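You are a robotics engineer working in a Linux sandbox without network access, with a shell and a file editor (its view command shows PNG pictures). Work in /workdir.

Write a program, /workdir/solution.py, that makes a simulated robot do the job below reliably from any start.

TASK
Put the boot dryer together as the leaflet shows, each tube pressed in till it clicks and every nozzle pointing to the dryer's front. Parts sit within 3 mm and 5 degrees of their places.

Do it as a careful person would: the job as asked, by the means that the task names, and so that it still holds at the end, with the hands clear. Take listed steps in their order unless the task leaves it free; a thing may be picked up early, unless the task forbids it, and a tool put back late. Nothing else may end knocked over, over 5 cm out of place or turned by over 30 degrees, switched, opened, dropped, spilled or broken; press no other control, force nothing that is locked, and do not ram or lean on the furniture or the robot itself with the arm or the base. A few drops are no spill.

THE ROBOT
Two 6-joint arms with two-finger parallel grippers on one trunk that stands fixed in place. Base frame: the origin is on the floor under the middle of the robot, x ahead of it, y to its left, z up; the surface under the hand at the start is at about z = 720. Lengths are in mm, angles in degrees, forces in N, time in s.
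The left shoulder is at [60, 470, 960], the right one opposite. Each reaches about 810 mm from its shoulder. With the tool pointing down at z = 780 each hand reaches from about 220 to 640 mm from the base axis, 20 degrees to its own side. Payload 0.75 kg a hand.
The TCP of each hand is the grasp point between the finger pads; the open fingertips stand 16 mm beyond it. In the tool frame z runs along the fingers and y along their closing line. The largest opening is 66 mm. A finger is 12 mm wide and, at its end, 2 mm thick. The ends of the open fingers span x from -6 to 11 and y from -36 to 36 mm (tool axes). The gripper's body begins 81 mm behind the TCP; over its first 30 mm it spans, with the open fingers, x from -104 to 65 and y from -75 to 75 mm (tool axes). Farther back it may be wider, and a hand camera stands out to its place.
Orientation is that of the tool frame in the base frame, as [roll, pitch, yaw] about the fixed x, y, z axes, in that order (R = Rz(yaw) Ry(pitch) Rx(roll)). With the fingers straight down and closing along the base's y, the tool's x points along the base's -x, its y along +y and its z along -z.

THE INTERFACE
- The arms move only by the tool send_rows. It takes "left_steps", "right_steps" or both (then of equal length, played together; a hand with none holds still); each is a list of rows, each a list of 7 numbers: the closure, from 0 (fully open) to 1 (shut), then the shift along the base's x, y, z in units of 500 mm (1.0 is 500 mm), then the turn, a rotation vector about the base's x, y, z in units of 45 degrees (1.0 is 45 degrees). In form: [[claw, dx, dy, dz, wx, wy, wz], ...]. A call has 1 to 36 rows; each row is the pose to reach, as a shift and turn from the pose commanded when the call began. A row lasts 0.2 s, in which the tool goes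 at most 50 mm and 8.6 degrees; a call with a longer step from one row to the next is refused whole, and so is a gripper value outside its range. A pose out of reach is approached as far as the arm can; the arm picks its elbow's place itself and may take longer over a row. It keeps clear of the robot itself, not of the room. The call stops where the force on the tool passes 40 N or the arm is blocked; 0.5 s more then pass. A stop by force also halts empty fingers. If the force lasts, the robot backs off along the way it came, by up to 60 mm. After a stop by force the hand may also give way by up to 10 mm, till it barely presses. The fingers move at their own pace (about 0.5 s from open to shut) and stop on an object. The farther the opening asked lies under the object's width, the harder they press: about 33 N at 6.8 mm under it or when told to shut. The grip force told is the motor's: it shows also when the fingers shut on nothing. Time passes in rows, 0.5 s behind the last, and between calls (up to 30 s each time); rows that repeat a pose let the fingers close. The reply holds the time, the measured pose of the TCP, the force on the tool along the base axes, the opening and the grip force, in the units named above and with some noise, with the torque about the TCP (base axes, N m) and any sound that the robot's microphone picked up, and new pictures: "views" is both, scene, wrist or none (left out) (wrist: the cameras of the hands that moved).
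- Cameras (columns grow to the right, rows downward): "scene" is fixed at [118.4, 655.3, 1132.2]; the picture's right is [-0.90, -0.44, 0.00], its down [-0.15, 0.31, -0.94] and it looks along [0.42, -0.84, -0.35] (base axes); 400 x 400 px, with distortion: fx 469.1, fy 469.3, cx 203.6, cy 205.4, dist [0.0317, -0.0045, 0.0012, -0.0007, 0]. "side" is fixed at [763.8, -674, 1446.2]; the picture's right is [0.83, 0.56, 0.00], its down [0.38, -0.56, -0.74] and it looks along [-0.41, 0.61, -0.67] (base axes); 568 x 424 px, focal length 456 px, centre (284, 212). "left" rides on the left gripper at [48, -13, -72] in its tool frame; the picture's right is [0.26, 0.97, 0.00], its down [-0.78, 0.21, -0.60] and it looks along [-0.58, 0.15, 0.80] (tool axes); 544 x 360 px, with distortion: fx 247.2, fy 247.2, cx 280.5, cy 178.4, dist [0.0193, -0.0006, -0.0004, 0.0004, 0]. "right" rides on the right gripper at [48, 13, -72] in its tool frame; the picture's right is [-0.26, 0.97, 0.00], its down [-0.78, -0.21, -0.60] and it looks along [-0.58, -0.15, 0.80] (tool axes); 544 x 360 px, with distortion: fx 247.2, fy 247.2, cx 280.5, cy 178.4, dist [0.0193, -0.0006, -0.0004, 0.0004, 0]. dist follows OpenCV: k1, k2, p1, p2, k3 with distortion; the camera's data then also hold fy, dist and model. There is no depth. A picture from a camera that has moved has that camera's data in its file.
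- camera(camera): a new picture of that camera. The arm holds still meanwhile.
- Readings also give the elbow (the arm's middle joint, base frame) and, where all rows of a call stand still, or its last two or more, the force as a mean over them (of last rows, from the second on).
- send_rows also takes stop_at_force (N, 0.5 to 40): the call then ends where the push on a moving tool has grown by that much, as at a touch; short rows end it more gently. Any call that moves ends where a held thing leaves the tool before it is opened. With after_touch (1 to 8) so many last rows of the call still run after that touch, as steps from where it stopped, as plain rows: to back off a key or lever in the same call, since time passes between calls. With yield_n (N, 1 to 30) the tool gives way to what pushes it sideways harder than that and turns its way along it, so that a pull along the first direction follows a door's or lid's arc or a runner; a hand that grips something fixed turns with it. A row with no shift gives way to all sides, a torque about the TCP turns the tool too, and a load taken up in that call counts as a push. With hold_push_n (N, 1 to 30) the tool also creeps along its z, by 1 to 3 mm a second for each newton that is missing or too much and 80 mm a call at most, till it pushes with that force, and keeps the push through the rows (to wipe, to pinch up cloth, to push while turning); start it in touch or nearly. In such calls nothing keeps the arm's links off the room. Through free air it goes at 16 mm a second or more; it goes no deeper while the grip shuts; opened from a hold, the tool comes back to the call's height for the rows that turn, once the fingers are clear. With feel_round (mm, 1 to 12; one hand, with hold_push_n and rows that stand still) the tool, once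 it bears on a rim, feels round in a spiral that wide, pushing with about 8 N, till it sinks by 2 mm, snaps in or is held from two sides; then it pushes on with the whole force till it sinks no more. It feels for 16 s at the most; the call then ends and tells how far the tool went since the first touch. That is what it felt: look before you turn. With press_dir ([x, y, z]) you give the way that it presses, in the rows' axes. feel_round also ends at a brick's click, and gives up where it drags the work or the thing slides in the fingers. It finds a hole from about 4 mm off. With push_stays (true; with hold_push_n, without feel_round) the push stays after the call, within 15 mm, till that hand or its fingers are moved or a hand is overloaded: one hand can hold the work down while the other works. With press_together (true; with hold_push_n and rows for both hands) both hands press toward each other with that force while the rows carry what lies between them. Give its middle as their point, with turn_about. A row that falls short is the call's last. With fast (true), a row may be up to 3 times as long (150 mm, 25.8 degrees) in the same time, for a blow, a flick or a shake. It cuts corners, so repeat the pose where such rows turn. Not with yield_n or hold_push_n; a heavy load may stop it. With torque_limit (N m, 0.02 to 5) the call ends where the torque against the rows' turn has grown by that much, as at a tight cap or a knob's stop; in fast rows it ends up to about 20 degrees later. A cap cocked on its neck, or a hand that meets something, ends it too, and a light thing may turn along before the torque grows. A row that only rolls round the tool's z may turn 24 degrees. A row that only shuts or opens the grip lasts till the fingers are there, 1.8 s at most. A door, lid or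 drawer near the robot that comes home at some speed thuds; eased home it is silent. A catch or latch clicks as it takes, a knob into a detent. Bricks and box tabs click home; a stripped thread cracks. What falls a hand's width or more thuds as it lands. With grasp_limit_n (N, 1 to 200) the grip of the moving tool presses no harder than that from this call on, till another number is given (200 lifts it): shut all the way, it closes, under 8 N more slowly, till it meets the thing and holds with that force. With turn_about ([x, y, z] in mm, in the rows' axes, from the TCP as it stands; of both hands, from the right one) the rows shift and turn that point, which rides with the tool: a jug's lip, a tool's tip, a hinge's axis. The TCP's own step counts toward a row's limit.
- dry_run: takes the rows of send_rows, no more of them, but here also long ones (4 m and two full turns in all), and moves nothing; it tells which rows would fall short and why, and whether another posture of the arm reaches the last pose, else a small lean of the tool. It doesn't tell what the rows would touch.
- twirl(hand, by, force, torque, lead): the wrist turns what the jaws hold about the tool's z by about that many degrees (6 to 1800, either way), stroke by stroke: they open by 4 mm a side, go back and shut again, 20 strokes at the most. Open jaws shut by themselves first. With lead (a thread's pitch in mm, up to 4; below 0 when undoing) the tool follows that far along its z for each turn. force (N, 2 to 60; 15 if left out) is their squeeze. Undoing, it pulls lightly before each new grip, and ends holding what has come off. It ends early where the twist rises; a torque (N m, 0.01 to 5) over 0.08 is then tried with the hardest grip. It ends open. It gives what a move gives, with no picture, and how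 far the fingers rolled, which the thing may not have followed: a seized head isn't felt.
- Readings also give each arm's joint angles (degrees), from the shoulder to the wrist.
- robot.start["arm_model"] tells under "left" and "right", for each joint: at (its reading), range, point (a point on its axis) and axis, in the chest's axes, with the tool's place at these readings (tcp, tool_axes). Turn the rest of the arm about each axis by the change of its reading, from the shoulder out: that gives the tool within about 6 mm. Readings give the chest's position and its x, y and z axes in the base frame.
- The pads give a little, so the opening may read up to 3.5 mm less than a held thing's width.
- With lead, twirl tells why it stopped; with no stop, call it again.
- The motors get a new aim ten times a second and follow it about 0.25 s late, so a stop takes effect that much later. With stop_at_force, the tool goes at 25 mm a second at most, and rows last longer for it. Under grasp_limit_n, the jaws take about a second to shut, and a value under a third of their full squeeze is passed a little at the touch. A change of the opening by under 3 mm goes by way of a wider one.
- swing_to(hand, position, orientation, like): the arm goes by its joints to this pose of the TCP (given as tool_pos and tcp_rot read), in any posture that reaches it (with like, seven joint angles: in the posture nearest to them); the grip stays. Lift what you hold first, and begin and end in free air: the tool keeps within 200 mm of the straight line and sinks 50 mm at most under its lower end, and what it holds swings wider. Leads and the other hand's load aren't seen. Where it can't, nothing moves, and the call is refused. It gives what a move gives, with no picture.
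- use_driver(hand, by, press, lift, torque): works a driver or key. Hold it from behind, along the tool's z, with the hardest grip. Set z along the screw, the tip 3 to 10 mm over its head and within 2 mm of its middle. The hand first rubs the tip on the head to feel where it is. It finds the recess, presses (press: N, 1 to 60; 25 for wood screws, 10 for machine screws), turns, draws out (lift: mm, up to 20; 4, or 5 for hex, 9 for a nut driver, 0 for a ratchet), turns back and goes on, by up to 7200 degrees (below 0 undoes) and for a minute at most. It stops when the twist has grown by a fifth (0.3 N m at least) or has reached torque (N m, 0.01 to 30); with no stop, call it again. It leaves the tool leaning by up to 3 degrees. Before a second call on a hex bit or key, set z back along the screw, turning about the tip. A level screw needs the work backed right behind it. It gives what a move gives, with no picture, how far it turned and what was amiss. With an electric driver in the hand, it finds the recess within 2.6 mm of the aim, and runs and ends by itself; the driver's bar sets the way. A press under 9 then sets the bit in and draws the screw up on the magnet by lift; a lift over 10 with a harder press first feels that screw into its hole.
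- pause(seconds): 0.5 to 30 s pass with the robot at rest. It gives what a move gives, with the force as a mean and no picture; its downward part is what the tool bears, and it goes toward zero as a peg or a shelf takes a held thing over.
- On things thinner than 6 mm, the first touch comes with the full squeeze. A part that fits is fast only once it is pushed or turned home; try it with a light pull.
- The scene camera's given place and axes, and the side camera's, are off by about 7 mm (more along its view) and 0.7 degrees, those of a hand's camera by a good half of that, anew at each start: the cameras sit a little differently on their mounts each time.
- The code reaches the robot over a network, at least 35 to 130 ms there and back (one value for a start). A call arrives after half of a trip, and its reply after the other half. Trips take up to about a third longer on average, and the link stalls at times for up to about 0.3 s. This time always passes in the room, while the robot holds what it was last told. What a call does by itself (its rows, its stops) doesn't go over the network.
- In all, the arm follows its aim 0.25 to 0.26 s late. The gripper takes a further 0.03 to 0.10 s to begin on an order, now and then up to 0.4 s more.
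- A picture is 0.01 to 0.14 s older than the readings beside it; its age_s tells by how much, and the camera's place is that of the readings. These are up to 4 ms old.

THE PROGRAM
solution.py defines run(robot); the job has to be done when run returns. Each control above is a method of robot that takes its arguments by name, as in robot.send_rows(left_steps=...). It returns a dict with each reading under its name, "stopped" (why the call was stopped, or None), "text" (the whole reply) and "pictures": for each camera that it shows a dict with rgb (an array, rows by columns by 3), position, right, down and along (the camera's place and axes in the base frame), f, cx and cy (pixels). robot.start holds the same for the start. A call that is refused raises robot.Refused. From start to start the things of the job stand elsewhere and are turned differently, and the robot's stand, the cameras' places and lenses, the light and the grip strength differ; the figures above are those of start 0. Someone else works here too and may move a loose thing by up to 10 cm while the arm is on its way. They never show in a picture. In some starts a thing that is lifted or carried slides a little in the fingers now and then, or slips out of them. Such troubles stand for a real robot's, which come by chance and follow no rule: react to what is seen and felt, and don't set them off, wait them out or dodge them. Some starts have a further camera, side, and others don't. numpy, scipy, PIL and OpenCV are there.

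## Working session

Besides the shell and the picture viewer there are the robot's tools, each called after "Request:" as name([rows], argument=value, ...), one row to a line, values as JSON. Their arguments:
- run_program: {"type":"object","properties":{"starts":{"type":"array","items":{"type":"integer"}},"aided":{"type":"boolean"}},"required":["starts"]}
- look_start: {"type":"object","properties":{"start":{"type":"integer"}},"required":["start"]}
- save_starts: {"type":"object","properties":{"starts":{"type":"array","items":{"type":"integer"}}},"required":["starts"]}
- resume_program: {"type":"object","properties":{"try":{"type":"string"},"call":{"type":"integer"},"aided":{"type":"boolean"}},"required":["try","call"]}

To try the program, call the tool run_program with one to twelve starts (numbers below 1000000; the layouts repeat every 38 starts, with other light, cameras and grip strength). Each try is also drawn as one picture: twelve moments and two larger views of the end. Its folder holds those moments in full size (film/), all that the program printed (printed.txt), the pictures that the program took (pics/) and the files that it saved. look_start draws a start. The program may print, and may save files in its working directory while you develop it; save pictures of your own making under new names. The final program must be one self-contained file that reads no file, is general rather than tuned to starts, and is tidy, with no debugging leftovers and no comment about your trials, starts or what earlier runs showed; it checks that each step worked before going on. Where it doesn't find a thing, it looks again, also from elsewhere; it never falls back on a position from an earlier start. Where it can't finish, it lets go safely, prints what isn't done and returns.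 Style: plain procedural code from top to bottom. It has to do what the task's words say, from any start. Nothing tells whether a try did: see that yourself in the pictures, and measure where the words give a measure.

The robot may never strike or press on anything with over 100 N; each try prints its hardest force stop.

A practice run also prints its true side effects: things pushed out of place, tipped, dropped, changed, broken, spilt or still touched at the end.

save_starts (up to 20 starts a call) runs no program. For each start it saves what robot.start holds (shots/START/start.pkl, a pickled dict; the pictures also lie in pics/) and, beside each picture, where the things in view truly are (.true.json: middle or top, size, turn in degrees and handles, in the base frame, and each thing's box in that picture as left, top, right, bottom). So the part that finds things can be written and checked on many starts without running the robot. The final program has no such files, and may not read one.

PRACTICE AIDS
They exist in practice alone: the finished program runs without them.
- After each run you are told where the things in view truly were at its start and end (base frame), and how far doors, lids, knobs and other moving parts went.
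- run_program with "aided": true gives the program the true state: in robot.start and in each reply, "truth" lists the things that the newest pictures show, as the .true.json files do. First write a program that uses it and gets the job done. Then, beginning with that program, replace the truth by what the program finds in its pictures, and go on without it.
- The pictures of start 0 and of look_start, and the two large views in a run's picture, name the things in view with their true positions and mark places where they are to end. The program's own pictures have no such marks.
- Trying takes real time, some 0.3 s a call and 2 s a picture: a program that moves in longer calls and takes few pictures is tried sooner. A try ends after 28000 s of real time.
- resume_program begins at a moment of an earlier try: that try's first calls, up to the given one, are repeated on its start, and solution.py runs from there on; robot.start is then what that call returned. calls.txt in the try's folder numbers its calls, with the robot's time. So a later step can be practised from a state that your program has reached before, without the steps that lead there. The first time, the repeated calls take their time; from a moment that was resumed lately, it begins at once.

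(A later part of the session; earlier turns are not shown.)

```bash
cd /workdir; ls; wc -l src/*.py dev/*.py tools/*.py; cat src/a_geometry.py
```

```text
dev
pics
runs
shots
solution.py
src
src_v0
start0
tools
v
   214 src/a_geometry.py
    98 src/b_arms.py
   287 src/c_vision.py
    83 src/d_motion.py
   682 dev/core.py
    55 dev/exp.py
    47 dev/fing.py
    27 dev/fr.py
    23 dev/fr2.py
    59 dev/geo.py
    23 dev/geo2.py
    56 dev/geo3.py
    31 dev/harness.py
    29 dev/kerr.py
    59 dev/kin.py
   107 dev/vis.py
    15 tools/g.py
    17 tools/g2.py
    19 tools/grips.py
    12 tools/mont.py
     4 tools/ov.py
    12 tools/plot.py
    17 tools/tab.py
  1976 total
"""Puts the boot dryer together in the leaflet's order.

All planning is done in the work board's frame: the origin lies on the mat under the middle of the
dryer's base, x points to the dryer's back, y to the robot's left, z up. Units: mm, degrees, N.
"""
import cv2
import numpy as np
from numpy.linalg import inv, norm
from scipy.spatial.transform import Rotation

# ---------------------------------------------------------------- poses

UP = np.array([0.0, 0.0, 1.0])


def unit(v):
    return v / np.maximum(norm(v, axis=-1, keepdims=True), 1e-9)


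def turn(vector):
    return Rotation.from_rotvec(vector, degrees=True).as_matrix()


def turn_vector(matrix):
    return Rotation.from_matrix(matrix).as_rotvec(degrees=True)


def about(axis, angle):
    cross, angle = np.cross(np.eye(3), axis), np.radians(angle)[..., None, None]
    return np.eye(3) + np.sin(angle) * cross + (1 - np.cos(angle)) * cross @ cross


def about_y(angle):
    return about((0, 1, 0), angle)


def about_z(angle):
    return about(UP, angle)


def frame(rotation=np.eye(3), at=(0, 0, 0)):
    pose = np.zeros(np.broadcast_shapes(rotation.shape[:-2], np.shape(at)[:-1]) + (4, 4))
    pose[..., :3, :3], pose[..., :3, 3], pose[..., 3, 3] = rotation, at, 1
    return pose


def place(pose, points):
    return np.asarray(points) @ pose[..., :3, :3].swapaxes(-1, -2) + (pose[:, None, :3, 3] if pose.ndim > 2 else pose[:3, 3])


def twist(six):
    """The pose for a shift (three numbers) and a turn vector (three more)."""
    return frame(turn(six[3:]), six[:3])


def untwist(pose):
    return np.r_[pose[:3, 3], turn_vector(pose[:3, :3])]


def difference(goal, start):
    """Shift and turn, along the outer axes, that lead from one pose to another."""
    return np.r_[goal[:3, 3] - start[:3, 3], turn_vector(goal[:3, :3] @ start[:3, :3].T)]


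def moved(pose, six):
    return frame(turn(six[3:]) @ pose[:3, :3], pose[:3, 3] + six[:3])


def shifted(pose, by):
    return frame(pose[..., :3, :3], pose[..., :3, 3] + by)


def backed(tool, by):
    return tool @ frame(at=(0, 0, -by))


def heading(vector):
    return np.degrees(np.arctan2(vector[..., 1], vector[..., 0]))


def wrapped(angle):
    return (angle + 180) % 360 - 180


def lean(pose):
    return np.degrees(np.arccos(np.clip(pose[..., 2, 2], -1, 1)))


def spread(*sigmas):
    return np.diag(np.array(sigmas, float) ** 2)


def grid(*axes):
    return np.stack(np.meshgrid(*axes, indexing="ij"), -1).reshape(-1, len(axes))


# ---------------------------------------------------------------- shapes of the things

RADIUS = 18.5                   # of the tubes and of the nozzles' collars
SPIGOT = 16.7                   # length of the narrow end that goes into a socket or a tube
TUBE_LENGTH = {"long": 156.6, "short": 91.6}
NOZZLE_BEND = {"orange": (0.2, 54.2, 10.7), "teal": (5.7, 34.7, 6.1)}    # stem, bend's radius, lip
BASE_HALF, BASE_TOP, SOCKET_TOP = (84.8, 124.7), 57.1, 74.9
SOCKETS = {"long": [(42.1, 75), (42.1, -75)], "short": [(-39.9, 45), (-39.9, -45)]}
MAT_MIDDLE, MAT_HALF, MAT_OVER_TABLE = (-29.9, 0), (155.6, 385.6), 11.5
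HOLDERS, HOLDER_HALF, HOLDER_TOP = [(55, -215), (55, -320), (-60, -215), (-60, -320)], 25, 18.5
PEGS = [(x, -y) for x, y in HOLDERS]
ROUND = np.array([about_z(a)[:, 0] for a in range(0, 360, 12)])


def loft(rings):
    """A surface through rings of points: corners, four-sided faces, and edges with their two faces."""
    rings = np.array(rings, float)
    points = rings.reshape(-1, 3)
    i = np.arange(len(points)).reshape(rings.shape[:2])
    j, f = np.roll(i, -1, 1), i[:-1]
    faces = np.stack([i[:-1], j[:-1], j[1:], i[1:]], -1).reshape(-1, 4)
    edges = np.vstack([np.stack([i[:-1], i[1:], f, np.roll(f, 1, 1)], -1).reshape(-1, 4),
                       np.stack([i[1:-1], j[1:-1], f[:-1], f[1:]], -1).reshape(-1, 4)])
    corner = points[faces]
    normals = unit(np.cross(corner[:, 2] - corner[:, 0], corner[:, 3] - corner[:, 1]))
    sharp = (normals[edges[:, 2]] * normals[edges[:, 3]]).sum(1) < 0.8
    return dict(points=points, faces=faces, edges=edges, normals=normals, sharp=sharp)


def join(meshes):
    p = np.cumsum([0] + [len(m["points"]) for m in meshes])
    f = np.cumsum([0] + [len(m["faces"]) for m in meshes])
    whole = {key: np.concatenate([m[key] for m in meshes]) for key in ("points", "normals", "sharp")}
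    whole["faces"] = np.vstack([m["faces"] + a for m, a in zip(meshes, p)])
    whole["edges"] = np.vstack([m["edges"] + [a, a, b, b] for m, a, b in zip(meshes, p, f)])
    return whole


def circles(profile, middle=(0, 0)):
    return [ROUND * max(r, 0.01) + [*middle, z] for r, z in profile]


def oblong(a, b, z):
    return np.array([[a, b, z], [-a, b, z], [-a, -b, z], [a, -b, z]])


def block(half, low, high, middle):
    rings = [oblong(0.01, 0.01, low), oblong(*half, low), oblong(*half, high), oblong(0.01, 0.01, high)]
    return loft(np.array(rings) + [*middle, 0])


def base_mesh():
    r = 7.1
    arcs = np.array([[about_z(a + b)[:, 0] for b in np.linspace(0, 90, 5)] for a in (0, 90, 180, 270)])
    profile = [(r, 5.5)] + [(max(r * np.cos(a), 0.01), BASE_TOP - r + r * np.sin(a)) for a in np.linspace(0, np.pi / 2, 5)]
    rings = [(oblong(BASE_HALF[0] - r, BASE_HALF[1] - r, z)[:, None] + arcs * out).reshape(-1, 3) for out, z in profile]
    rings.append(rings[-1] * [1e-4, 1e-4, 1])
    collar = [(23.2, BASE_TOP), (22.9, BASE_TOP), (21, BASE_TOP + 4), (21, SOCKET_TOP), (16.3, SOCKET_TOP),
              (15.2, SOCKET_TOP - 1.3), (15.2, BASE_TOP)]
    return join([loft(rings)] + [loft(circles(collar, at)) for pair in SOCKETS.values() for at in pair])


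def tube_mesh(length):
    return loft(circles([(12, SPIGOT), (12, 0), (14.8, 0), (14.8, SPIGOT), (18.6, SPIGOT), (18.6, length), (16.6, length),
                         (15.8, length - 0.35), (15.15, length - 1), (15.15, SPIGOT), (12, SPIGOT)]))


def round_sections(profile):
    """Cross sections, each as its middle and its two half axes, for pairs of radius and height."""
    return [[(0, 0, z), (r, 0, 0), (0, r, 0)] for r, z in profile]


def tube_sections(length):
    return np.array(round_sections([(14.8, 3)] + [(RADIUS, z) for z in np.linspace(SPIGOT, length, int(length / 13))]))


def nozzle_sections(stem, radius, lip):
    """The cross sections of a nozzle that stands on its spigot and points along -x."""
    sections = round_sections([(14.7, 3), (RADIUS, 23)])
    sweep = np.radians(75)
    length = stem + radius * sweep + lip
    for s in np.r_[0, stem + radius * sweep * np.linspace(0, 1, 9), length]:
        angle = np.clip((s - stem) / radius, 0, sweep)
        across, _, along = about_y(-np.degrees(angle)).T
        middle = radius * across + [-radius, 0, 31.3 + min(s, stem)] + max(0, s - stem - radius * sweep) * along
        flare = (s / length) ** 0.7
        sections.append([middle, (16.5 - 8.5 * flare) * across, (0, 16.5 + 4.4 * flare, 0)])
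    return np.array(sections)


def ring(section, scale=1.0):
    return section[0] + scale * ROUND[:, :2] @ section[1:]


def nozzle_mesh(sections):
    step = 0.05 * unit(np.cross(*sections[-1, 1:]))
    mouth = [ring(sections[-1], 0.765), ring(sections[-1], 0.765) + step, ring(sections[-1], 0.001) + step]
    return loft(circles([(0, 0), (14.7, 0), (14.7, SPIGOT), (18.4, SPIGOT), (18.4, 30.3)])
                + [ring(section) for section in sections[2:]] + mouth)


def finger_rings(opening, back):
    """Both fingers in the tool's frame, from their tips back to z = back."""
    tip = np.array([(7.8, 0, 16), (-1.9, 0, 16), (-1.9, 2, 16), (7.8, 2, 16)])
    knee = np.array([(19, 4, -40), (-21.6, 5.3, -40), (-21.6, 26.3, -40), (19, 26.3, -40)])
    rings = np.array([tip.mean(0) + (tip - tip.mean(0)) * 1e-3, tip, tip + (knee - tip) * (16 - back) / 56])
    rings = rings + [0, opening / 2, 0]
    return rings, (rings * [1, -1, 1])[:, ::-1]


SECTIONS = {kind: tube_sections(length) for kind, length in TUBE_LENGTH.items()}
SECTIONS.update({kind: nozzle_sections(*bend) for kind, bend in NOZZLE_BEND.items()})
MESH = {kind: tube_mesh(length) for kind, length in TUBE_LENGTH.items()}
MESH.update({kind: nozzle_mesh(SECTIONS[kind]) for kind in NOZZLE_BEND})
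MESH["base"] = base_mesh()
MESH["board"] = join([block(MAT_HALF, -0.1, 0, MAT_MIDDLE)]
                     + [block((HOLDER_HALF, HOLDER_HALF), 0, HOLDER_TOP, at) for at in HOLDERS])
```

```bash
cd /workdir; cat src/b_arms.py; cat src/d_motion.py
```

```text
# ---------------------------------------------------------------- what is known while the job goes on

SIDE = {"left": -1, "right": 1}
NOW = {}        # the robot, its latest reply, where it stands by the board, the pictures that still hold
ARMS = {}       # for each hand: its calibration, the friction in its joints, what it holds
THINGS = []     # board, base and the parts found: kind, pose, how uncertain that is, state

# ---------------------------------------------------------------- the arms' geometry

UPPER_ARM, FOREARM, HAND, ELBOW_OFFSET = 305.9, 300.0, 200.0, 11.31
JOINT_LOW = np.array([-170, -70, 20, -169, 8, -170])        # the wrist keeps off its straight posture
JOINT_HIGH = np.array([170, 67, 160, 169, 121, 170])


def shoulder(hand):
    return np.array([60.0, -470.0 * SIDE[hand], 960.0])


def chain(hand, q):
    """The frames of shoulder, forearm, wrist and tool in the robot's frame, at these joint angles."""
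    s, q = SIDE[hand], np.moveaxis(q, -1, 0)
    swivel = frame(about_z(s * q[0]), shoulder(hand))
    forearm = swivel @ frame(about_y(q[1] + ELBOW_OFFSET)) @ frame(about_y(q[2] - ELBOW_OFFSET), UPPER_ARM * UP)
    wrist = forearm @ frame(about_z(s * q[3]), FOREARM * UP)
    return swivel, forearm, wrist, wrist @ frame(about_y(q[4])) @ frame(about_z(s * q[5]), HAND * UP)


def jacobian(hand, q):
    swivel, forearm, wrist, tool = (pose[:3] for pose in chain(hand, q))
    s = SIDE[hand]
    axes = np.array([s * UP, swivel[:, 1], swivel[:, 1], s * wrist[:, 2], wrist[:, 1], s * tool[:, 2]])
    places = np.array([swivel, swivel, forearm, wrist, wrist, wrist])[..., 3]
    return np.vstack([np.radians(np.cross(axes, tool[:, 3] - places)).T, axes.T])


def dead_band(hand, q):
    """How far friction lets each joint trail its aim; at the shoulder that grows with the reach."""
    reach = norm(chain(hand, q)[3][:2, 3] - shoulder(hand)[:2])
    return np.array([0.11, 0.27 + reach / 1250, 0.2, 0.04, 0.08, 0.0])


def posture(hand, tool):
    """The joint angles for a tool pose in the robot's frame; beyond its reach the elbow is straight."""
    s = SIDE[hand]
    wrist = tool[..., :3, 3] - HAND * tool[..., :3, 2] - shoulder(hand)
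    far = norm(wrist, axis=-1)
    slope, upper, lower = np.degrees(np.arccos(np.clip(
        [wrist[..., 2] / far, (UPPER_ARM ** 2 + far ** 2 - FOREARM ** 2) / (2 * UPPER_ARM * far),
         (FOREARM ** 2 + far ** 2 - UPPER_ARM ** 2) / (2 * FOREARM * far)], -1, 1)))
    m = about_y(-slope - lower) @ about_z(-heading(wrist)) @ tool[..., :3, :3]
    return np.stack([s * heading(wrist), slope - upper - ELBOW_OFFSET, lower + upper + ELBOW_OFFSET,
                     s * heading(m[..., 2]), lean(m), s * heading(m[..., 2, :2] * [-1, 1])], -1)


def joint_room(q):
    """How many degrees the joint nearest to a limit has left."""
    return np.minimum(q - JOINT_LOW, JOINT_HIGH - q).min(-1)


def read_tool(hand):
    rotation = Rotation.from_euler("xyz", NOW["reply"][hand + "_tcp_rot"], degrees=True).as_matrix()
    return frame(rotation, NOW["reply"][hand + "_tool_pos"])


def read_joints(hand):
    return posture(hand, read_tool(hand))


def read_opening(hand):
    return NOW["reply"][hand + "_grip_width"]


def arm_foot(hand):
    """The robot's frame over the board, as this arm's calibration has it."""
    return NOW["stand"] @ frame(at=shoulder(hand)) @ twist(ARMS[hand]["error"][6:12]) @ frame(at=-shoulder(hand))


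def true_tool(hand, q=None):
    """Where the tool truly is over the board, at these joint readings or at the present ones.

    The calibration has 18 numbers: the joints' offsets, a twist of the shoulder, a twist of the tool.
    """
    error = ARMS[hand]["error"]
    return arm_foot(hand) @ chain(hand, (read_joints(hand) if q is None else q) + error[:6])[3] @ twist(error[12:])


def true_posture(hand, tool):
    """The joint readings at which the tool truly has this pose over the board."""
    error = ARMS[hand]["error"]
    return posture(hand, inv(arm_foot(hand)) @ tool @ inv(twist(error[12:]))) - error[:6]


def set_up_arm(hand):
    ARMS[hand] = dict(
        error=np.zeros(18), slack=np.zeros(6), claw=0.0, holds=None,
        doubt=spread(0.8, 0.8, 0.8, 2.5, 2.5, 2.5, 8, 8, 3, 0.3, 0.3, 0.8, 0.7, 0.7, 0.7, 0.25, 0.25, 0.25),
        mount=inv(camera_pose(NOW["reply"]["pictures"][hand])) @ read_tool(hand))

# ---------------------------------------------------------------- moving


def send(hand, rows, **options):
    rows = [[ARMS[hand]["claw"], *(row[:3] / 500).tolist(), *(row[3:] / 45).tolist()] for row in rows]
    NOW["reply"] = NOW["robot"].send_rows(**{hand + "_steps": rows}, **options)
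    return NOW["reply"]


def follow(hand, path, pace=1.0, **options):
    """Leads the joints through these readings, aiming each ahead by the band in which friction holds it.

    Returns whether the arm went all the way.
    """
    arm = ARMS[hand]
    corners, path = [nearest_posture(hand, read_tool(hand), read_joints(hand)), *path], []
    for a, b in zip(corners, corners[1:]):
        probes = [chain(hand, a + (b - a) * share)[0] for share in np.linspace(0, 1, 5)]
        steps = np.array([difference(*pair) for pair in zip(probes[1:], probes)])
        size = max(4 * norm(steps[:, :3], axis=1).max() / 30, 4 * norm(steps[:, 3:], axis=1).max() / 6, np.abs(b - a).max() / 9)
        count = int(size / pace) + 1
        path += [a + (b - a) * k / count for k in range(1, count + 1)]
    while path:
        start, path, rest = read_tool(hand), path[:34], path[34:]
        q = begun = nearest_posture(hand, start, read_joints(hand))
        slack, rows = arm["slack"], []
        behind = jacobian(hand, q) @ slack
        for step in path:
            band = dead_band(hand, step)
            slack = np.clip(slack + 10 * (step - q), -band, band)
            q = step
            rows.append(difference(chain(hand, q)[0], start) + jacobian(hand, q) @ slack - behind)
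        rows = shortened(rows + rows[-1:])
        reply = send(hand, rows, **options)
        reached = nearest_posture(hand, read_tool(hand), q)
        stuck = np.abs(reached - begun) < 0.1
        arm["slack"] = np.clip(slack + stuck * (q - reached), -band, band)
        if reply["stopped"] or "out of reach" in reply["text"]:
            return False
        path = rest
    return True


def shortened(rows):
    """The rows, with any step that a row may not take cut down to what it may."""
    done = [np.zeros(6)]
    for row in rows:
        step = row - done[-1]
        done.append(done[-1] + step / max(1, norm(step[:3]) / 48, norm(step[3:]) / 8.2))
    return done[1:]


def straight_path(hand, goal, start=None, like=None):
    """Joint readings that lead the tool along a straight line to its goal, or None."""
    start = true_tool(hand) if start is None else start
    path = [read_joints(hand) if like is None else like]
    way = difference(goal, start)
    count = int(max(norm(way[:3]) / 12, norm(way[3:]) / 4)) + 1
    for k in range(1, count + 1):
        q = min(true_postures(hand, moved(start, way * k / count)), key=lambda q: np.abs(q - path[-1]).sum(), default=None)
        if q is None or np.abs(q - path[-1]).max() > 50:
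            return None
        path.append(q)
    return path[1:]


def settle(hand, goal, within=0.8, tries=5, **options):
    """Goes straight to a pose of the tool and corrects till it is there; returns how far off it ends."""
    for _ in range(tries):
        path = straight_path(hand, goal)
        if path is None or not follow(hand, path, **options):
            break
        off = difference(goal, true_tool(hand))
        if norm(off[:3]) < within and norm(off[3:]) < within:
            break
    return norm(difference(goal, true_tool(hand))[:3])


def set_claw(hand, claw, **options):
    ARMS[hand]["claw"] = float(claw)
    return send(hand, [np.zeros(6)] * 2, **options)
```

```bash
cd /workdir; cat src/c_vision.py; cat dev/harness.py; cat dev/exp.py; cat dev/build.sh; cat solution.py
```

```text
# ---------------------------------------------------------------- pictures and the edges in them


def camera_pose(picture):
    axes = np.array([picture["right"], picture["down"], picture["along"]]).T
    return frame(Rotation.from_matrix(axes).as_matrix(), picture["position"])


def make_view(picture):
    """The picture without distortion, and the slopes of its log brightness in each colour."""
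    lens = np.array([[picture["f"], 0, picture["cx"]], [0, picture.get("fy", picture["f"]), picture["cy"]], [0, 0, 1]])
    rows, columns = picture["rgb"].shape[:2]
    u, v = cv2.initUndistortRectifyMap(lens, np.array(picture.get("dist", np.zeros(5)), float), None, lens,
                                       (columns, rows), cv2.CV_32FC1)
    rgb = cv2.remap(np.ascontiguousarray(picture["rgb"]), u, v, cv2.INTER_CUBIC, borderMode=cv2.BORDER_REPLICATE)
    level = cv2.GaussianBlur(np.log(rgb.astype(np.float32) + 20), (0, 0), 0.7)
    return dict(rgb=rgb, lens=lens, level=level, blind=(u < 3) | (v < 3) | (u > columns - 4) | (v > rows - 4),
                slopes=[cv2.Scharr(level, -1, 1, 0) / 32, cv2.Scharr(level, -1, 0, 1) / 32], maps={})


def project(view, points):
    return points[..., :2] / np.maximum(points[..., 2:], 1) * np.diag(view["lens"])[:2] + view["lens"][:2, 2]


def pixel_index(view, pixels):
    rows, columns = view["blind"].shape
    return np.clip(pixels[..., 1] + 0.5, 0, rows - 1).astype(int), np.clip(pixels[..., 0] + 0.5, 0, columns - 1).astype(int)


def blind_fingers(view, hand):
    """Marks the part of a hand camera's picture that its fingers cover."""
    covered = np.zeros(view["blind"].shape, np.uint8)
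    for rings in finger_rings(read_opening(hand), -66):
        corners = project(view, place(ARMS[hand]["mount"], rings.reshape(-1, 3)))
        cv2.fillConvexPoly(covered, cv2.convexHull(corners.round().astype(np.int32)), 1)
    view["blind"] = view["blind"] | (cv2.dilate(covered, np.ones((9, 9))) > 0)


def outline(view, mesh, pose, gap=3.0):
    """Points every few pixels along a mesh's silhouette and creases; pose is in the camera's frame."""
    points, normals, edges = place(pose, mesh["points"]), mesh["normals"] @ pose[:3, :3].T, mesh["edges"]
    facing = (normals * points[mesh["faces"]].mean(1)).sum(1) < 0
    one, other = facing[edges[:, 2]], facing[edges[:, 3]]
    k = np.flatnonzero((one != other) | (mesh["sharp"] & (one | other)))
    length = norm(np.cross(unit(points[edges[k, 0]]), unit(points[edges[k, 1]])), axis=1) * view["lens"][0, 0]
    count = np.diff(np.floor(np.r_[0, np.cumsum(length / gap)])).astype(int)
    share = (np.arange(count.sum()) - np.repeat(np.cumsum(count) - count, count) + 0.5) / np.repeat(count, count)
    k = np.repeat(k, count)
    a, b = points[edges[k, 0]], points[edges[k, 1]]
    at, out = a + (b - a) * share[:, None], unit(normals[edges[k, 2]] + normals[edges[k, 3]])
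    along = np.where(mesh["sharp"][k, None], b - a, np.cross(out, at))
    across = np.cross(at, along)
    across *= np.sign((across * out).sum(1))[:, None]
    return dict(at=at, along=unit(along), out=out, across=unit(across[:, :2]), rim=(one != other)[k])


def subset(line, keep):
    return {key: values[keep] for key, values in line.items()}


def in_sight(view, points):
    return (points[..., 2] > 15) & ~view["blind"][pixel_index(view, project(view, points))]


def hidden_by(points, mesh, pose):
    """Which of the points (camera frame) lie behind a face of the mesh."""
    corners, normals = place(pose, mesh["points"]), mesh["normals"] @ pose[:3, :3].T
    faces = corners[mesh["faces"]]
    offsets = (normals * faces.mean(1)).sum(1)
    faces, normals, offsets = faces[offsets < 0], normals[offsets < 0], offsets[offsets < 0]
    towards = unit(corners.mean(0))
    cone = (unit(corners) @ towards).min()
    near = np.flatnonzero(unit(points) @ towards > (cone - 1e-3 if cone > 0 else -1))
    rays = unit(points[near]).astype(np.float32)
    through = np.ones((len(near), len(faces)), bool)
    for side in range(4):
        through &= rays @ np.cross(faces[:, side - 1], faces[:, side]).T.astype(np.float32) <= 0
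    ray, face = np.nonzero(through)
    depth = offsets[face] / np.minimum((rays[ray] * normals[face]).sum(1), -1e-6)
    hidden = np.zeros(len(points), bool)
    hidden[near[ray[depth < norm(points[near[ray]], axis=1) - 1.5]]] = True
    return hidden


def seen_outlines(view, shapes, others=()):
    """The parts of the outlines of shapes, (kind, pose in the camera's frame), that nothing hides."""
    lines = [outline(view, MESH[kind], pose) for kind, pose in shapes]
    lines = [subset(line, in_sight(view, line["at"])) for line in lines]
    points = np.vstack([line["at"] + 0.4 * line["out"] for line in lines])
    hidden = np.any([hidden_by(points, MESH[kind], pose) for kind, pose in [*shapes, *others]], axis=0)
    parts = np.split(hidden, np.cumsum([len(line["at"]) for line in lines])[:-1])
    return [subset(line, ~part) for line, part in zip(lines, parts)]


def edge_strength(slope_u, slope_v, across):
    """From 0 to 1: how clearly an edge runs square to this direction; changes of colour count more."""
    def size(change):
        grey = change.mean(-1)
        return np.sqrt(grey ** 2 + 3 * ((change - grey[..., None]) ** 2).sum(-1))

    u, v = across[..., :1], across[..., 1:]
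    return np.maximum(size(slope_u * u + slope_v * v) - 1.5 * size(slope_v * u - slope_u * v), 0)


def match_edges(view, line, reach):
    """For each outline point: how many pixels farther out the likeliest edge lies, and how likely it is."""
    if not len(line["at"]):
        return np.zeros(0), np.zeros(0)
    steps = np.arange(-np.ceil(2.5 * max(reach, 1)), np.ceil(2.5 * max(reach, 1)) + 0.1, 0.5)
    pixels = (project(view, line["at"])[:, None] + line["across"][:, None] * steps[:, None]).astype(np.float32)
    strength = edge_strength(*(cv2.remap(s, pixels, None, cv2.INTER_LINEAR) for s in view["slopes"]), line["across"][:, None])
    before, here, after = strength[:, :-2], strength[:, 1:-1], strength[:, 2:]
    peak = (here >= before) & (here > after) & ~view["blind"][pixel_index(view, pixels[:, 1:-1])]
    offset = np.where(peak, steps[1:-1] + 0.25 * (before - after) / np.minimum(before - 2 * here + after, -1e-9), 0)
    weight = peak * here ** 2 / (here ** 2 + 0.02 ** 2) * np.exp(-0.5 * (offset / reach) ** 2)
    best = np.arange(len(weight)), weight.argmax(1)
    return offset[best], weight[best]


def edge_maps(view, blur):
    """For eight directions, how near a pixel is to such an edge, less the clutter round it."""
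    if blur not in view["maps"]:
        maps = []
        for angle in np.arange(8) * 22.5:
            strength = edge_strength(*view["slopes"], about_z(angle)[:2, 0].astype(np.float32)) * ~view["blind"]
            near = cv2.dilate(strength ** 2 / (strength ** 2 + 0.03 ** 2), np.ones((2 * blur - 1, 2 * blur - 1)))
            maps.append((cv2.GaussianBlur(near, (0, 0), blur) - cv2.GaussianBlur(near, (0, 0), 6 * blur)) * ~view["blind"])
        view["maps"][blur] = np.array(maps)
    return view["maps"][blur]


def edge_scores(view, points, along, blur):
    """How well each of many guesses at an outline (guesses, points, 3; camera frame) lies on edges."""
    across = np.cross(points, along)
    direction = np.round(np.arctan2(across[..., 1], across[..., 0]) * 8 / np.pi).astype(int) % 8
    return (edge_maps(view, blur)[(direction, *pixel_index(view, project(view, points)))] * (points[..., 2] > 15)).sum(-1)


def pixel_motion(view, line, pose):
    """How far each outline point moves outward in the picture with a twist of pose in its own frame."""
    at, across = line["at"], line["across"]
    gain = np.c_[across, -(across * at[:, :2]).sum(1) / at[:, 2]] * view["lens"][0, 0] / at[:, 2:]
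    return np.c_[gain @ pose[:3, :3], np.radians(np.cross(at - pose[:3, 3], gain)) @ pose[:3, :3]]


def likeliest_twist(view, line, pose, doubt, count=2500):
    """Of many twists of pose drawn from its uncertainty, the one that lays the outline best on edges."""
    if len(line["at"]) < 10:
        return np.zeros(6)
    line = subset(line, slice(None, None, max(1, len(line["at"]) // 200)))
    draws = np.random.default_rng(0).normal(size=(count, 6)) * np.linspace(0, 1.5, count)[:, None] ** 0.4
    twists = draws @ np.linalg.cholesky(doubt).T
    turns = (pose[:3, :3] @ turn(twists[:, 3:]) @ pose[:3, :3].T).transpose(0, 2, 1)
    points = (line["at"] - pose[:3, 3]) @ turns + place(pose, twists[:, :3])[:, None]
    scores = edge_scores(view, points, line["along"] @ turns, 2)
    return twists[np.argmax(scores - 0.3 * (draws ** 2).sum(1))]


def blur_in_pixels(view, line, pose, doubt):
    motion = pixel_motion(view, line, pose)
    return np.sqrt(((motion @ doubt) * motion).sum(1).mean()) if len(motion) else 0.0


def gather(lines):
    return {key: np.concatenate([line[key] for line in lines]) for key in lines[0]}


# ---------------------------------------------------------------- fitting the models to a picture

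EDGE_WEIGHT = 0.3       # what one matched edge point tells, in 1 / pixel ** 2
POSE_NOISE = spread(0.4, 0.4, 0.4, 0.12, 0.12, 0.12)        # what the calibration can't explain


def calibrate_mount(hand, view):
    """Finds where the camera sits on the hand from the edges of the open fingers."""
    mesh = join([loft(rings) for rings in finger_rings(read_opening(hand), -40)])
    given = ARMS[hand]["mount"]

    def silhouette(pose):
        line = outline(view, mesh, pose)
        return subset(line, line["rim"] & in_sight(view, line["at"]))

    line = silhouette(given)
    shifts = grid(np.arange(-8, 8.1), np.arange(-8, 8.1), np.arange(-16, 16.1, 1.5))
    pixels, grey = project(view, line["at"] + shifts[:, None]), view["level"].mean(2)
    inside, outside = (grey[pixel_index(view, pixels + step * line["across"])] for step in (-2.5, 2.5))
    mount = shifted(given, shifts[np.clip(outside - inside, -0.5, 0.5).sum(1).argmax()])
    prior = inv(spread(4, 4, 4, 0.3, 0.3, 0.3))
    for reach in (4, 3, 2, 1.5, 1, 1):
        line = silhouette(mount)
        offset, weight = match_edges(view, line, reach)
        motion, off = pixel_motion(view, line, mount), untwist(inv(given) @ mount)
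        weighted = motion.T * weight * EDGE_WEIGHT
        mount = mount @ twist(np.linalg.solve(weighted @ motion + prior, weighted @ offset - prior @ off))
    return mount, weight.mean()


def calibration_gain(hand):
    """How the tool's pose, in its own frame, changes with each number of the calibration."""
    error, tool = ARMS[hand]["error"], true_tool(hand)
    columns = []
    for k in range(len(error)):
        error[k] += 0.01
        columns.append(untwist(inv(tool) @ true_tool(hand)) / 0.01)
        error[k] -= 0.01
    return np.array(columns).T


def fit_view(view, tool, tool_doubt, things):
    """Fits the tool's pose and the things' poses to the picture together, each held by its uncertainty.

    Returns the twists found (the tool's first), their covariance, and for each thing how well its
    outline matches and how many points of it were in sight.
    """
    mount = view["mount"]
    doubts = [tool_doubt] + [thing["doubt"] for thing in things]
    carried = [thing is view["holds"] for thing in things]
    twists = np.zeros((len(doubts), 6))

    def lay_out():
        camera = mount @ inv(tool @ twist(twists[0]))
        poses = [(mount @ thing["grip"] if held else camera @ thing["pose"]) @ twist(six)
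                 for thing, held, six in zip(things, carried, twists[1:])]
        return poses, seen_outlines(view, [(thing["kind"], pose) for thing, pose in zip(things, poses)])

    poses, lines = lay_out()
    steady = [line for line, held, pose, thing in zip(lines, carried, poses, things)
              if not held and blur_in_pixels(view, line, pose, thing["doubt"]) < 4]
    blur = blur_in_pixels(view, gather(steady), mount, tool_doubt)
    if blur > 3:
        twists[0] = untwist(inv(twist(likeliest_twist(view, gather(steady), mount, tool_doubt))))
        poses, lines = lay_out()
    for k, (line, pose, thing) in enumerate(zip(lines, poses, things), 1):
        own = blur_in_pixels(view, line, pose, thing["doubt"])
        if own > 3:
            twists[k] = likeliest_twist(view, line, pose, thing["doubt"])
        blur = max(blur, own)
    prior = np.zeros((twists.size, twists.size))
    for k, doubt in enumerate(doubts):
        prior[6 * k:6 * k + 6, 6 * k:6 * k + 6] = inv(doubt)
    for reach in (5, 4, 3, 2.5, 2, 1.5, 1.2, 1)[0 if blur > 3 else 3:]:
        poses, lines = lay_out()
        known, pull, quality = prior.copy(), -prior @ twists.ravel(), []
        for k, (line, pose, held) in enumerate(zip(lines, poses, carried), 1):
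            offset, weight = match_edges(view, line, reach)
            motion = np.c_[pixel_motion(view, line, mount) * (held - 1), pixel_motion(view, line, pose)]
            index = np.r_[0:6, 6 * k:6 * k + 6]
            weighted = motion.T * weight * EDGE_WEIGHT
            known[np.ix_(index, index)] += weighted @ motion
            pull[index] += weighted @ offset
            quality.append((weight.mean() if len(weight) else 0.0, len(weight)))
        twists += np.linalg.solve(known, pull).reshape(-1, 6)
    return twists, inv(known), quality


def hand_view(hand, picture):
    view = make_view(picture)
    blind_fingers(view, hand)
    view.update(hand=hand, mount=ARMS[hand]["mount"], holds=ARMS[hand]["holds"])
    return view


def learn_from(view):
    """Improves the hand's calibration and the poses of the things in sight, and notes how they match."""
    hand = view["hand"]
    arm, gain = ARMS[hand], calibration_gain(hand)
    tool, tool_doubt = true_tool(hand), gain @ arm["doubt"] @ gain.T + POSE_NOISE
    things = [thing for thing in THINGS if thing["state"] != "held" or thing is arm["holds"]]
    twists, doubt, quality = fit_view(view, tool, tool_doubt, things)
    kalman = arm["doubt"] @ gain.T @ inv(tool_doubt)
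    arm["error"] += kalman @ twists[0]
    arm["doubt"] = arm["doubt"] - kalman @ (tool_doubt - doubt[:6, :6]) @ kalman.T
    view["tool"] = tool @ twist(twists[0])
    view["camera"] = view["mount"] @ inv(view["tool"])
    for k, (thing, (match, count)) in enumerate(zip(things, quality), 1):
        thing["match"], thing["count"] = match, count
        if thing["kind"] != "board":
            key = "grip" if thing is arm["holds"] else "pose"
            thing[key] = thing[key] @ twist(twists[k])
            thing["doubt"] = doubt[6 * k:6 * k + 6, 6 * k:6 * k + 6] + spread(0.1, 0.1, 0.1, 0.05, 0.05, 0.05)
    return view


def look(hand):
    return learn_from(hand_view(hand, NOW["robot"].camera(camera=hand)["pictures"][hand]))

"""Dev only: logs every call and picture of a run."""
import pickle,time,copy,numpy as np,cv2
T0=time.process_time();np.set_printoptions(suppress=True,linewidth=200)
def say(*a):
    with open('dbg.txt','a') as f: print(*[np.round(x,1)+0. if isinstance(x,(np.ndarray,float)) else x for x in a],file=f)
class Spy:
    def __init__(s,robot): s.robot=robot;s.start=robot.start;s.Refused=robot.Refused;s.n=0;s.truth=robot.start.get('truth')
    def __getattr__(s,name):
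        def call(**kw):
            r=getattr(s.robot,name)(**kw);s.n+=1;s.truth=r.get('truth',s.truth)
            h='left' if 'left_steps' in kw or kw.get('hand')=='left' else 'right'
            if name!='camera' and 't' in r:
                extra=[l for l in r['text'].split('\n') if not l.startswith(('left_','right_','chest','t:')) and 'joints allow' not in l]
                say(f'  #{s.n}',name[:5],h[0],r['t'],len(kw.get(h+'_steps',[])),r[h+'_tool_pos'],'F',r[h+'_force'],'w',r[h+'_grip_width'],r[h+'_gripper_force'],'q',np.round(np.delete(r[h+'_joint angles'],2)).astype(int),{k:v for k,v in kw.items() if 'steps' not in k} or '',extra or '')
            return r
        return call
def overlay(S,view,name):
    arm=S.ARMS[view['hand']];things=[t for t in S.THINGS if t['state']!='held' or t is arm['holds']]
    lines=S.seen_outlines(view,[(t['kind'],view['mount']@t['grip'] if t is arm['holds'] else view['camera']@t['pose']) for t in things])
    s=1.5;im=cv2.resize(view['rgb'][:,:,::-1],None,fx=s,fy=s,interpolation=cv2.INTER_CUBIC)
    for l in lines:
        for p in S.project(view,l['at']): cv2.circle(im,tuple(int(x) for x in np.round((p+.5)*s-.5)),0,(255,0,255),-1)
    cv2.putText(im,name,(5,530),0,.7,(0,255,0),2);cv2.imwrite(f'ov_{name}.jpg',im,[1,92])
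def watch(S,robot):
    spy=Spy(robot);learn=S.learn_from
    def learn2(view,*a,**k):
        h=view['hand'];t0=S.true_tool(h);v=learn(view,*a,**k);overlay(S,view,f'{spy.n:03d}')
        say(f'  #{spy.n} look',h[0],'dtool',S.difference(view['tool'],t0),' '.join(f"{t['kind'][:2]}{'*' if t['state']=='held' else ''}:{t['match']:.2f}/{t['count']}" for t in S.THINGS if t.get('count')),'cpu',round(time.process_time()-T0))
        return v
    S.learn_from=learn2
    return spy
import core as S
from core import *
from harness import *
def ori(az,tilt,roll=0): return about_z(az)@about_y(180-tilt)@about_z(roll)
def radial(h,p): return heading(np.array(p)-place(ARMS[h]['stand'],shoulder(h)))
def jump(h,T):
    q=min(true_postures(h,T),key=lambda q:np.abs(q-read_joints(h)).sum());return follow(h,[q])
def init(robot):
    spy=watch(S,robot);NOW.update(robot=spy,reply=robot.start)
    b=[t for t in robot.start['truth'] if t['name']=='boot dryer base'][0]['centre'];NOW['b']=np.array([b[0],b[1],731.5])
    for h in SIDE:
        set_up_arm(h);ARMS[h]['stand']=frame(at=-NOW['b']);ARMS[h]['mount'],q=calibrate_mount(h,make_view(robot.start['pictures'][h]));say('mount',h,q)
    def add(k,x,y,z=0,a=0,d=spread(1,1,.5,.5,.5,1)): THINGS.append(dict(kind=k,pose=frame(about_z(a),(x,y,z)),doubt=d,state='loose'))
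    add('board',0,0,d=spread(*[.001]*6));add('base',0,0,d=spread(.5,.5,.1,.05,.05,.2))
    for a in [('long',-60,215),('long',55,320),('short',55,215),('short',-60,320),('orange',55,-215,2.7,35),('orange',-60,-320,2.7,60),('teal',55,-320,2.7,-50),('teal',-60,-215,2.7,-25)]: add(*a)
    for h in SIDE: S.learn_from(hand_view(h,robot.start['pictures'][h]))
    return spy
def truth(spy,name):
    for t in spy.truth:
        if name in t['name']: say('    truth',t['name'],np.array(t['centre'])-NOW['b'],t['yaw'],t['tilt'],t['foot_top_z'])
def grab(h,th,T,back=45):
    settle(h,T@frame(at=(0,0,-back)),2);look(h);settle(h,T);look(h);set_claw(h,1)
    th['grip']=inv(true_tool(h))@th['pose'];th['state']='held';ARMS[h]['holds']=th;th['doubt']=spread(2,2,2,2,2,2);say('grip',untwist(th['grip']))
    look(h);say('grip',untwist(th['grip']))
    settle(h,shifted(true_tool(h),[0,0,40]),3,pace=.5);th['doubt']=spread(2,2,2,2,2,2);look(h);say('grip',untwist(th['grip']))
def drop(h,claw=0):
    th=ARMS[h]['holds'];th['pose']=true_tool(h)@th['grip'];th['state']='loose';ARMS[h]['holds']=None;th['doubt']=spread(2,2,2,2,2,3);set_claw(h,claw)
def where(h): return untwist(true_tool(h)@ARMS[h]['holds']['grip'])
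PAD=np.array([3,0,6.])
def at(p,az,tilt,roll=0): return frame(ori(az,tilt,roll),p)@frame(at=-PAD)
def goal_for(h,p,az=None,yaw=None):
    """tool pose putting held part upright at p; tool azimuth az or part yaw"""
    g=ARMS[h]['holds']['grip']
    if yaw is None: yaw=az-heading(inv(g)[:3,2])
    return frame(about_z(yaw),p)@inv(g)
def insert(spy,h,s,name,**k):
    s=np.array(s,float)
    jump(h,goal_for(h,s+[0,0,40],**k));look(h);settle(h,goal_for(h,s+[0,0,15],**k),1.5);look(h);say('at',where(h));settle(h,goal_for(h,s+[0,0,5],**k));look(h);say('at',where(h));truth(spy,name)
    for z in (2,-2,-6,-10,-13,-15,-17,-18,-19,-20,-21):
        settle(h,goal_for(h,s+[0,0,z],**k),tries=1);say('at',z,where(h))
        if 'heard' in NOW['reply']['text']: break
    look(h);say('at',where(h));truth(spy,name)
def aim(h,eye,target,minz=110):
    eye=np.array(eye,float);z=unit(np.array(target,float)-eye);best=None
    for a in range(0,360,10):
        x=unit(np.cross(z,[.01,.02,1]));R=np.array([x,np.cross(z,x),z]).T@about_z(a)@turn([-18,0,0])
        T=frame(R,eye)@ARMS[h]['mount']
        if place(T,[[0,35,16],[0,-35,16],[66,0,-80],[-118,0,-110],[0,75,-80],[0,-75,-80],[0,0,-200]])[:,2].min()<minz: continue
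        for q in true_postures(h,T):
            c=np.abs(q-read_joints(h)).sum()
            if best is None or c<best[0]: best=c,q
    if best is None: say('no aim',eye);return False
    q0=read_joints(h);up=straight_path(h,shifted(true_tool(h),[0,0,50])) or []
    hi=min(true_postures(h,shifted(true_tool(h,best[1]),[0,0,50])) or [best[1]],key=lambda q:np.abs(q-best[1]).sum())
    return follow(h,up+[hi,best[1]])
cd /workdir; cat src/*.py > dev/core.py
import sys;sys.path.insert(0,'/workdir/dev')
from exp import *
def run(robot):
    spy=init(robot);log=[]
    def shot(h):
        v=look(h);log.append(dict(rgb=v['rgb'],lens=v['lens'],blind=v['blind'],camera=v['camera'],h=h))
    jump('right',frame(ori(10,0),(-100,-350,330)));shot('right')
    jump('left',frame(ori(-30,-10),(-60,315,300)));shot('left')
    def go(h,T):
        P=true_postures(h,T)
        if not P: say('no');return
        q=min(P,key=lambda q:np.abs(q-read_joints(h)).sum())
        hi=min(true_postures(h,shifted(T,[0,0,60])) or [q],key=lambda p:np.abs(p-q).sum())
        follow(h,(straight_path(h,shifted(true_tool(h),[0,0,60])) or [])+[hi,q]);shot(h)
    for t in ((-60,-320,55),(55,-215,55),(55,-320,50),(-60,-215,50)):
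        for az,tilt in ((-110,10),(-50,25),(0,35),(50,35),(95,35),(150,10)):
            T=frame(ori(az,tilt),t)@frame(at=(-8,0,-80/np.cos(np.radians(tilt))));go('right',T)
    for t,z in (((-60,215,150),45),((55,215,90),100)):
        for az in (-80,-10):
            go('left',frame(ori(az,20),t)@frame(at=(-8,0,-z)))
    pickle.dump(log,open('env.pkl','wb'))
```

```bash
cd /workdir; ls start0/pics shots/0 shots/0/pics runs; cat tools/mont.py tools/ov.py; cat shots/0/pics/000_scene.true.json | head -80
```

```text
runs:
003_start23
004_start4
005_start4
005_start9
006_start4
007_start4
007_start9
008_start4
009_start9
010_start15
011_start15

shots/0:
pics
start.pkl

shots/0/pics:
000_left.json
000_left.png
000_left.true.json
000_right.json
000_right.png
000_right.true.json
000_scene.json
000_scene.png
000_scene.true.json
000_side.json
000_side.png
000_side.true.json

start0/pics:
000_left.json
000_left.png
000_right.json
000_right.png
000_scene.json
000_scene.png
000_side.json
000_side.png
import pickle,numpy as np,cv2,sys
cam=sys.argv[1]; ss=[int(a) for a in sys.argv[3:]]
ims=[]
for s in ss:
    d=pickle.load(open(f'shots/{s}/start.pkl','rb'))
    if cam not in d['pictures']: continue
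    im=d['pictures'][cam]['rgb'][:,:,::-1].copy()
    cv2.putText(im,str(s),(5,20),0,0.7,(0,0,255),2)
    ims.append(im)
n=3 if cam!='scene' else 4
while len(ims)%n: ims.append(ims[0]*0)
cv2.imwrite(sys.argv[2],np.vstack([np.hstack(ims[i:i+n]) for i in range(0,len(ims),n)]))
import sys,cv2,numpy as np,glob
d=sys.argv[1];ims=[cv2.imread(glob.glob(f'runs/{d}*/ov_{int(n):03d}.jpg')[0]) for n in sys.argv[2:]]
if len(ims)%2: ims.append(ims[0]*0)
cv2.imwrite('v/o.jpg',np.vstack([np.hstack(ims[i:i+2]) for i in range(0,len(ims),2)]),[1,92])
{"time_s": 0.0, "things": [{"name": "orange nozzle", "centre": [511.0, -304.0, 781.0], "size": [42.0, 71.0, 95.0], "yaw": -55.0, "tilt": 0, "foot_top_z": [734.0, 829.0], "box": [216, 177, 247, 212]}, {"name": "orange nozzle", "centre": [402.0, -414.0, 781.0], "size": [42.0, 71.0, 95.0], "yaw": -30.0, "tilt": 0, "foot_top_z": [734.0, 829.0], "box": [279, 170, 308, 207]}, {"name": "teal nozzle", "centre": [520.0, -394.0, 774.0], "size": [42.0, 53.0, 81.0], "yaw": -140.0, "tilt": 0, "foot_top_z": [734.0, 815.0], "box": [233, 176, 253, 200]}, {"name": "teal nozzle", "centre": [403.0, -292.0, 774.0], "size": [42.0, 53.0, 81.0], "yaw": -115.0, "tilt": 0, "foot_top_z": [734.0, 815.0], "box": [262, 194, 289, 221]}, {"name": "long dryer tube", "centre": [525.0, 240.0, 809.0], "size": [37.0, 37.0, 157.0], "yaw": -90.0, "tilt": 0, "foot_top_z": [731.0, 888.0], "box": [40, 235, 80, 352]}, {"name": "long dryer tube", "centre": [378.0, 135.0, 809.0], "size": [37.0, 37.0, 157.0], "yaw": -122.0, "tilt": 0, "foot_top_z": [731.0, 888.0], "box": [182, 226, 210, 338]}, {"name": "short dryer tube", "centre": [525.0, 135.0, 777.0], "size": [37.0, 37.0, 92.0], "yaw": -90.0, "tilt": 0, "foot_top_z": [731.0, 823.0], "box": [97, 249, 124, 312]}, {"name": "short dryer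 tube", "centre": [410.0, 240.0, 777.0], "size": [37.0, 37.0, 92.0], "yaw": -90.0, "tilt": 0, "foot_top_z": [731.0, 823.0], "box": [118, 299, 152, 376]}, {"name": "boot dryer base", "centre": [470.0, -80.0, 769.0], "size": [250.0, 170.0, 76.0], "yaw": -90.0, "tilt": 0, "foot_top_z": [731.0, 807.0], "box": [130, 204, 268, 297]}, {"name": "boot dryer work board", "centre": [440.0, -80.0, 735.0], "size": [780.0, 320.0, 31.0], "yaw": -90.0, "tilt": 0, "foot_top_z": [720.0, 751.0], "box": [-4, 195, 344, 413]}]}
```

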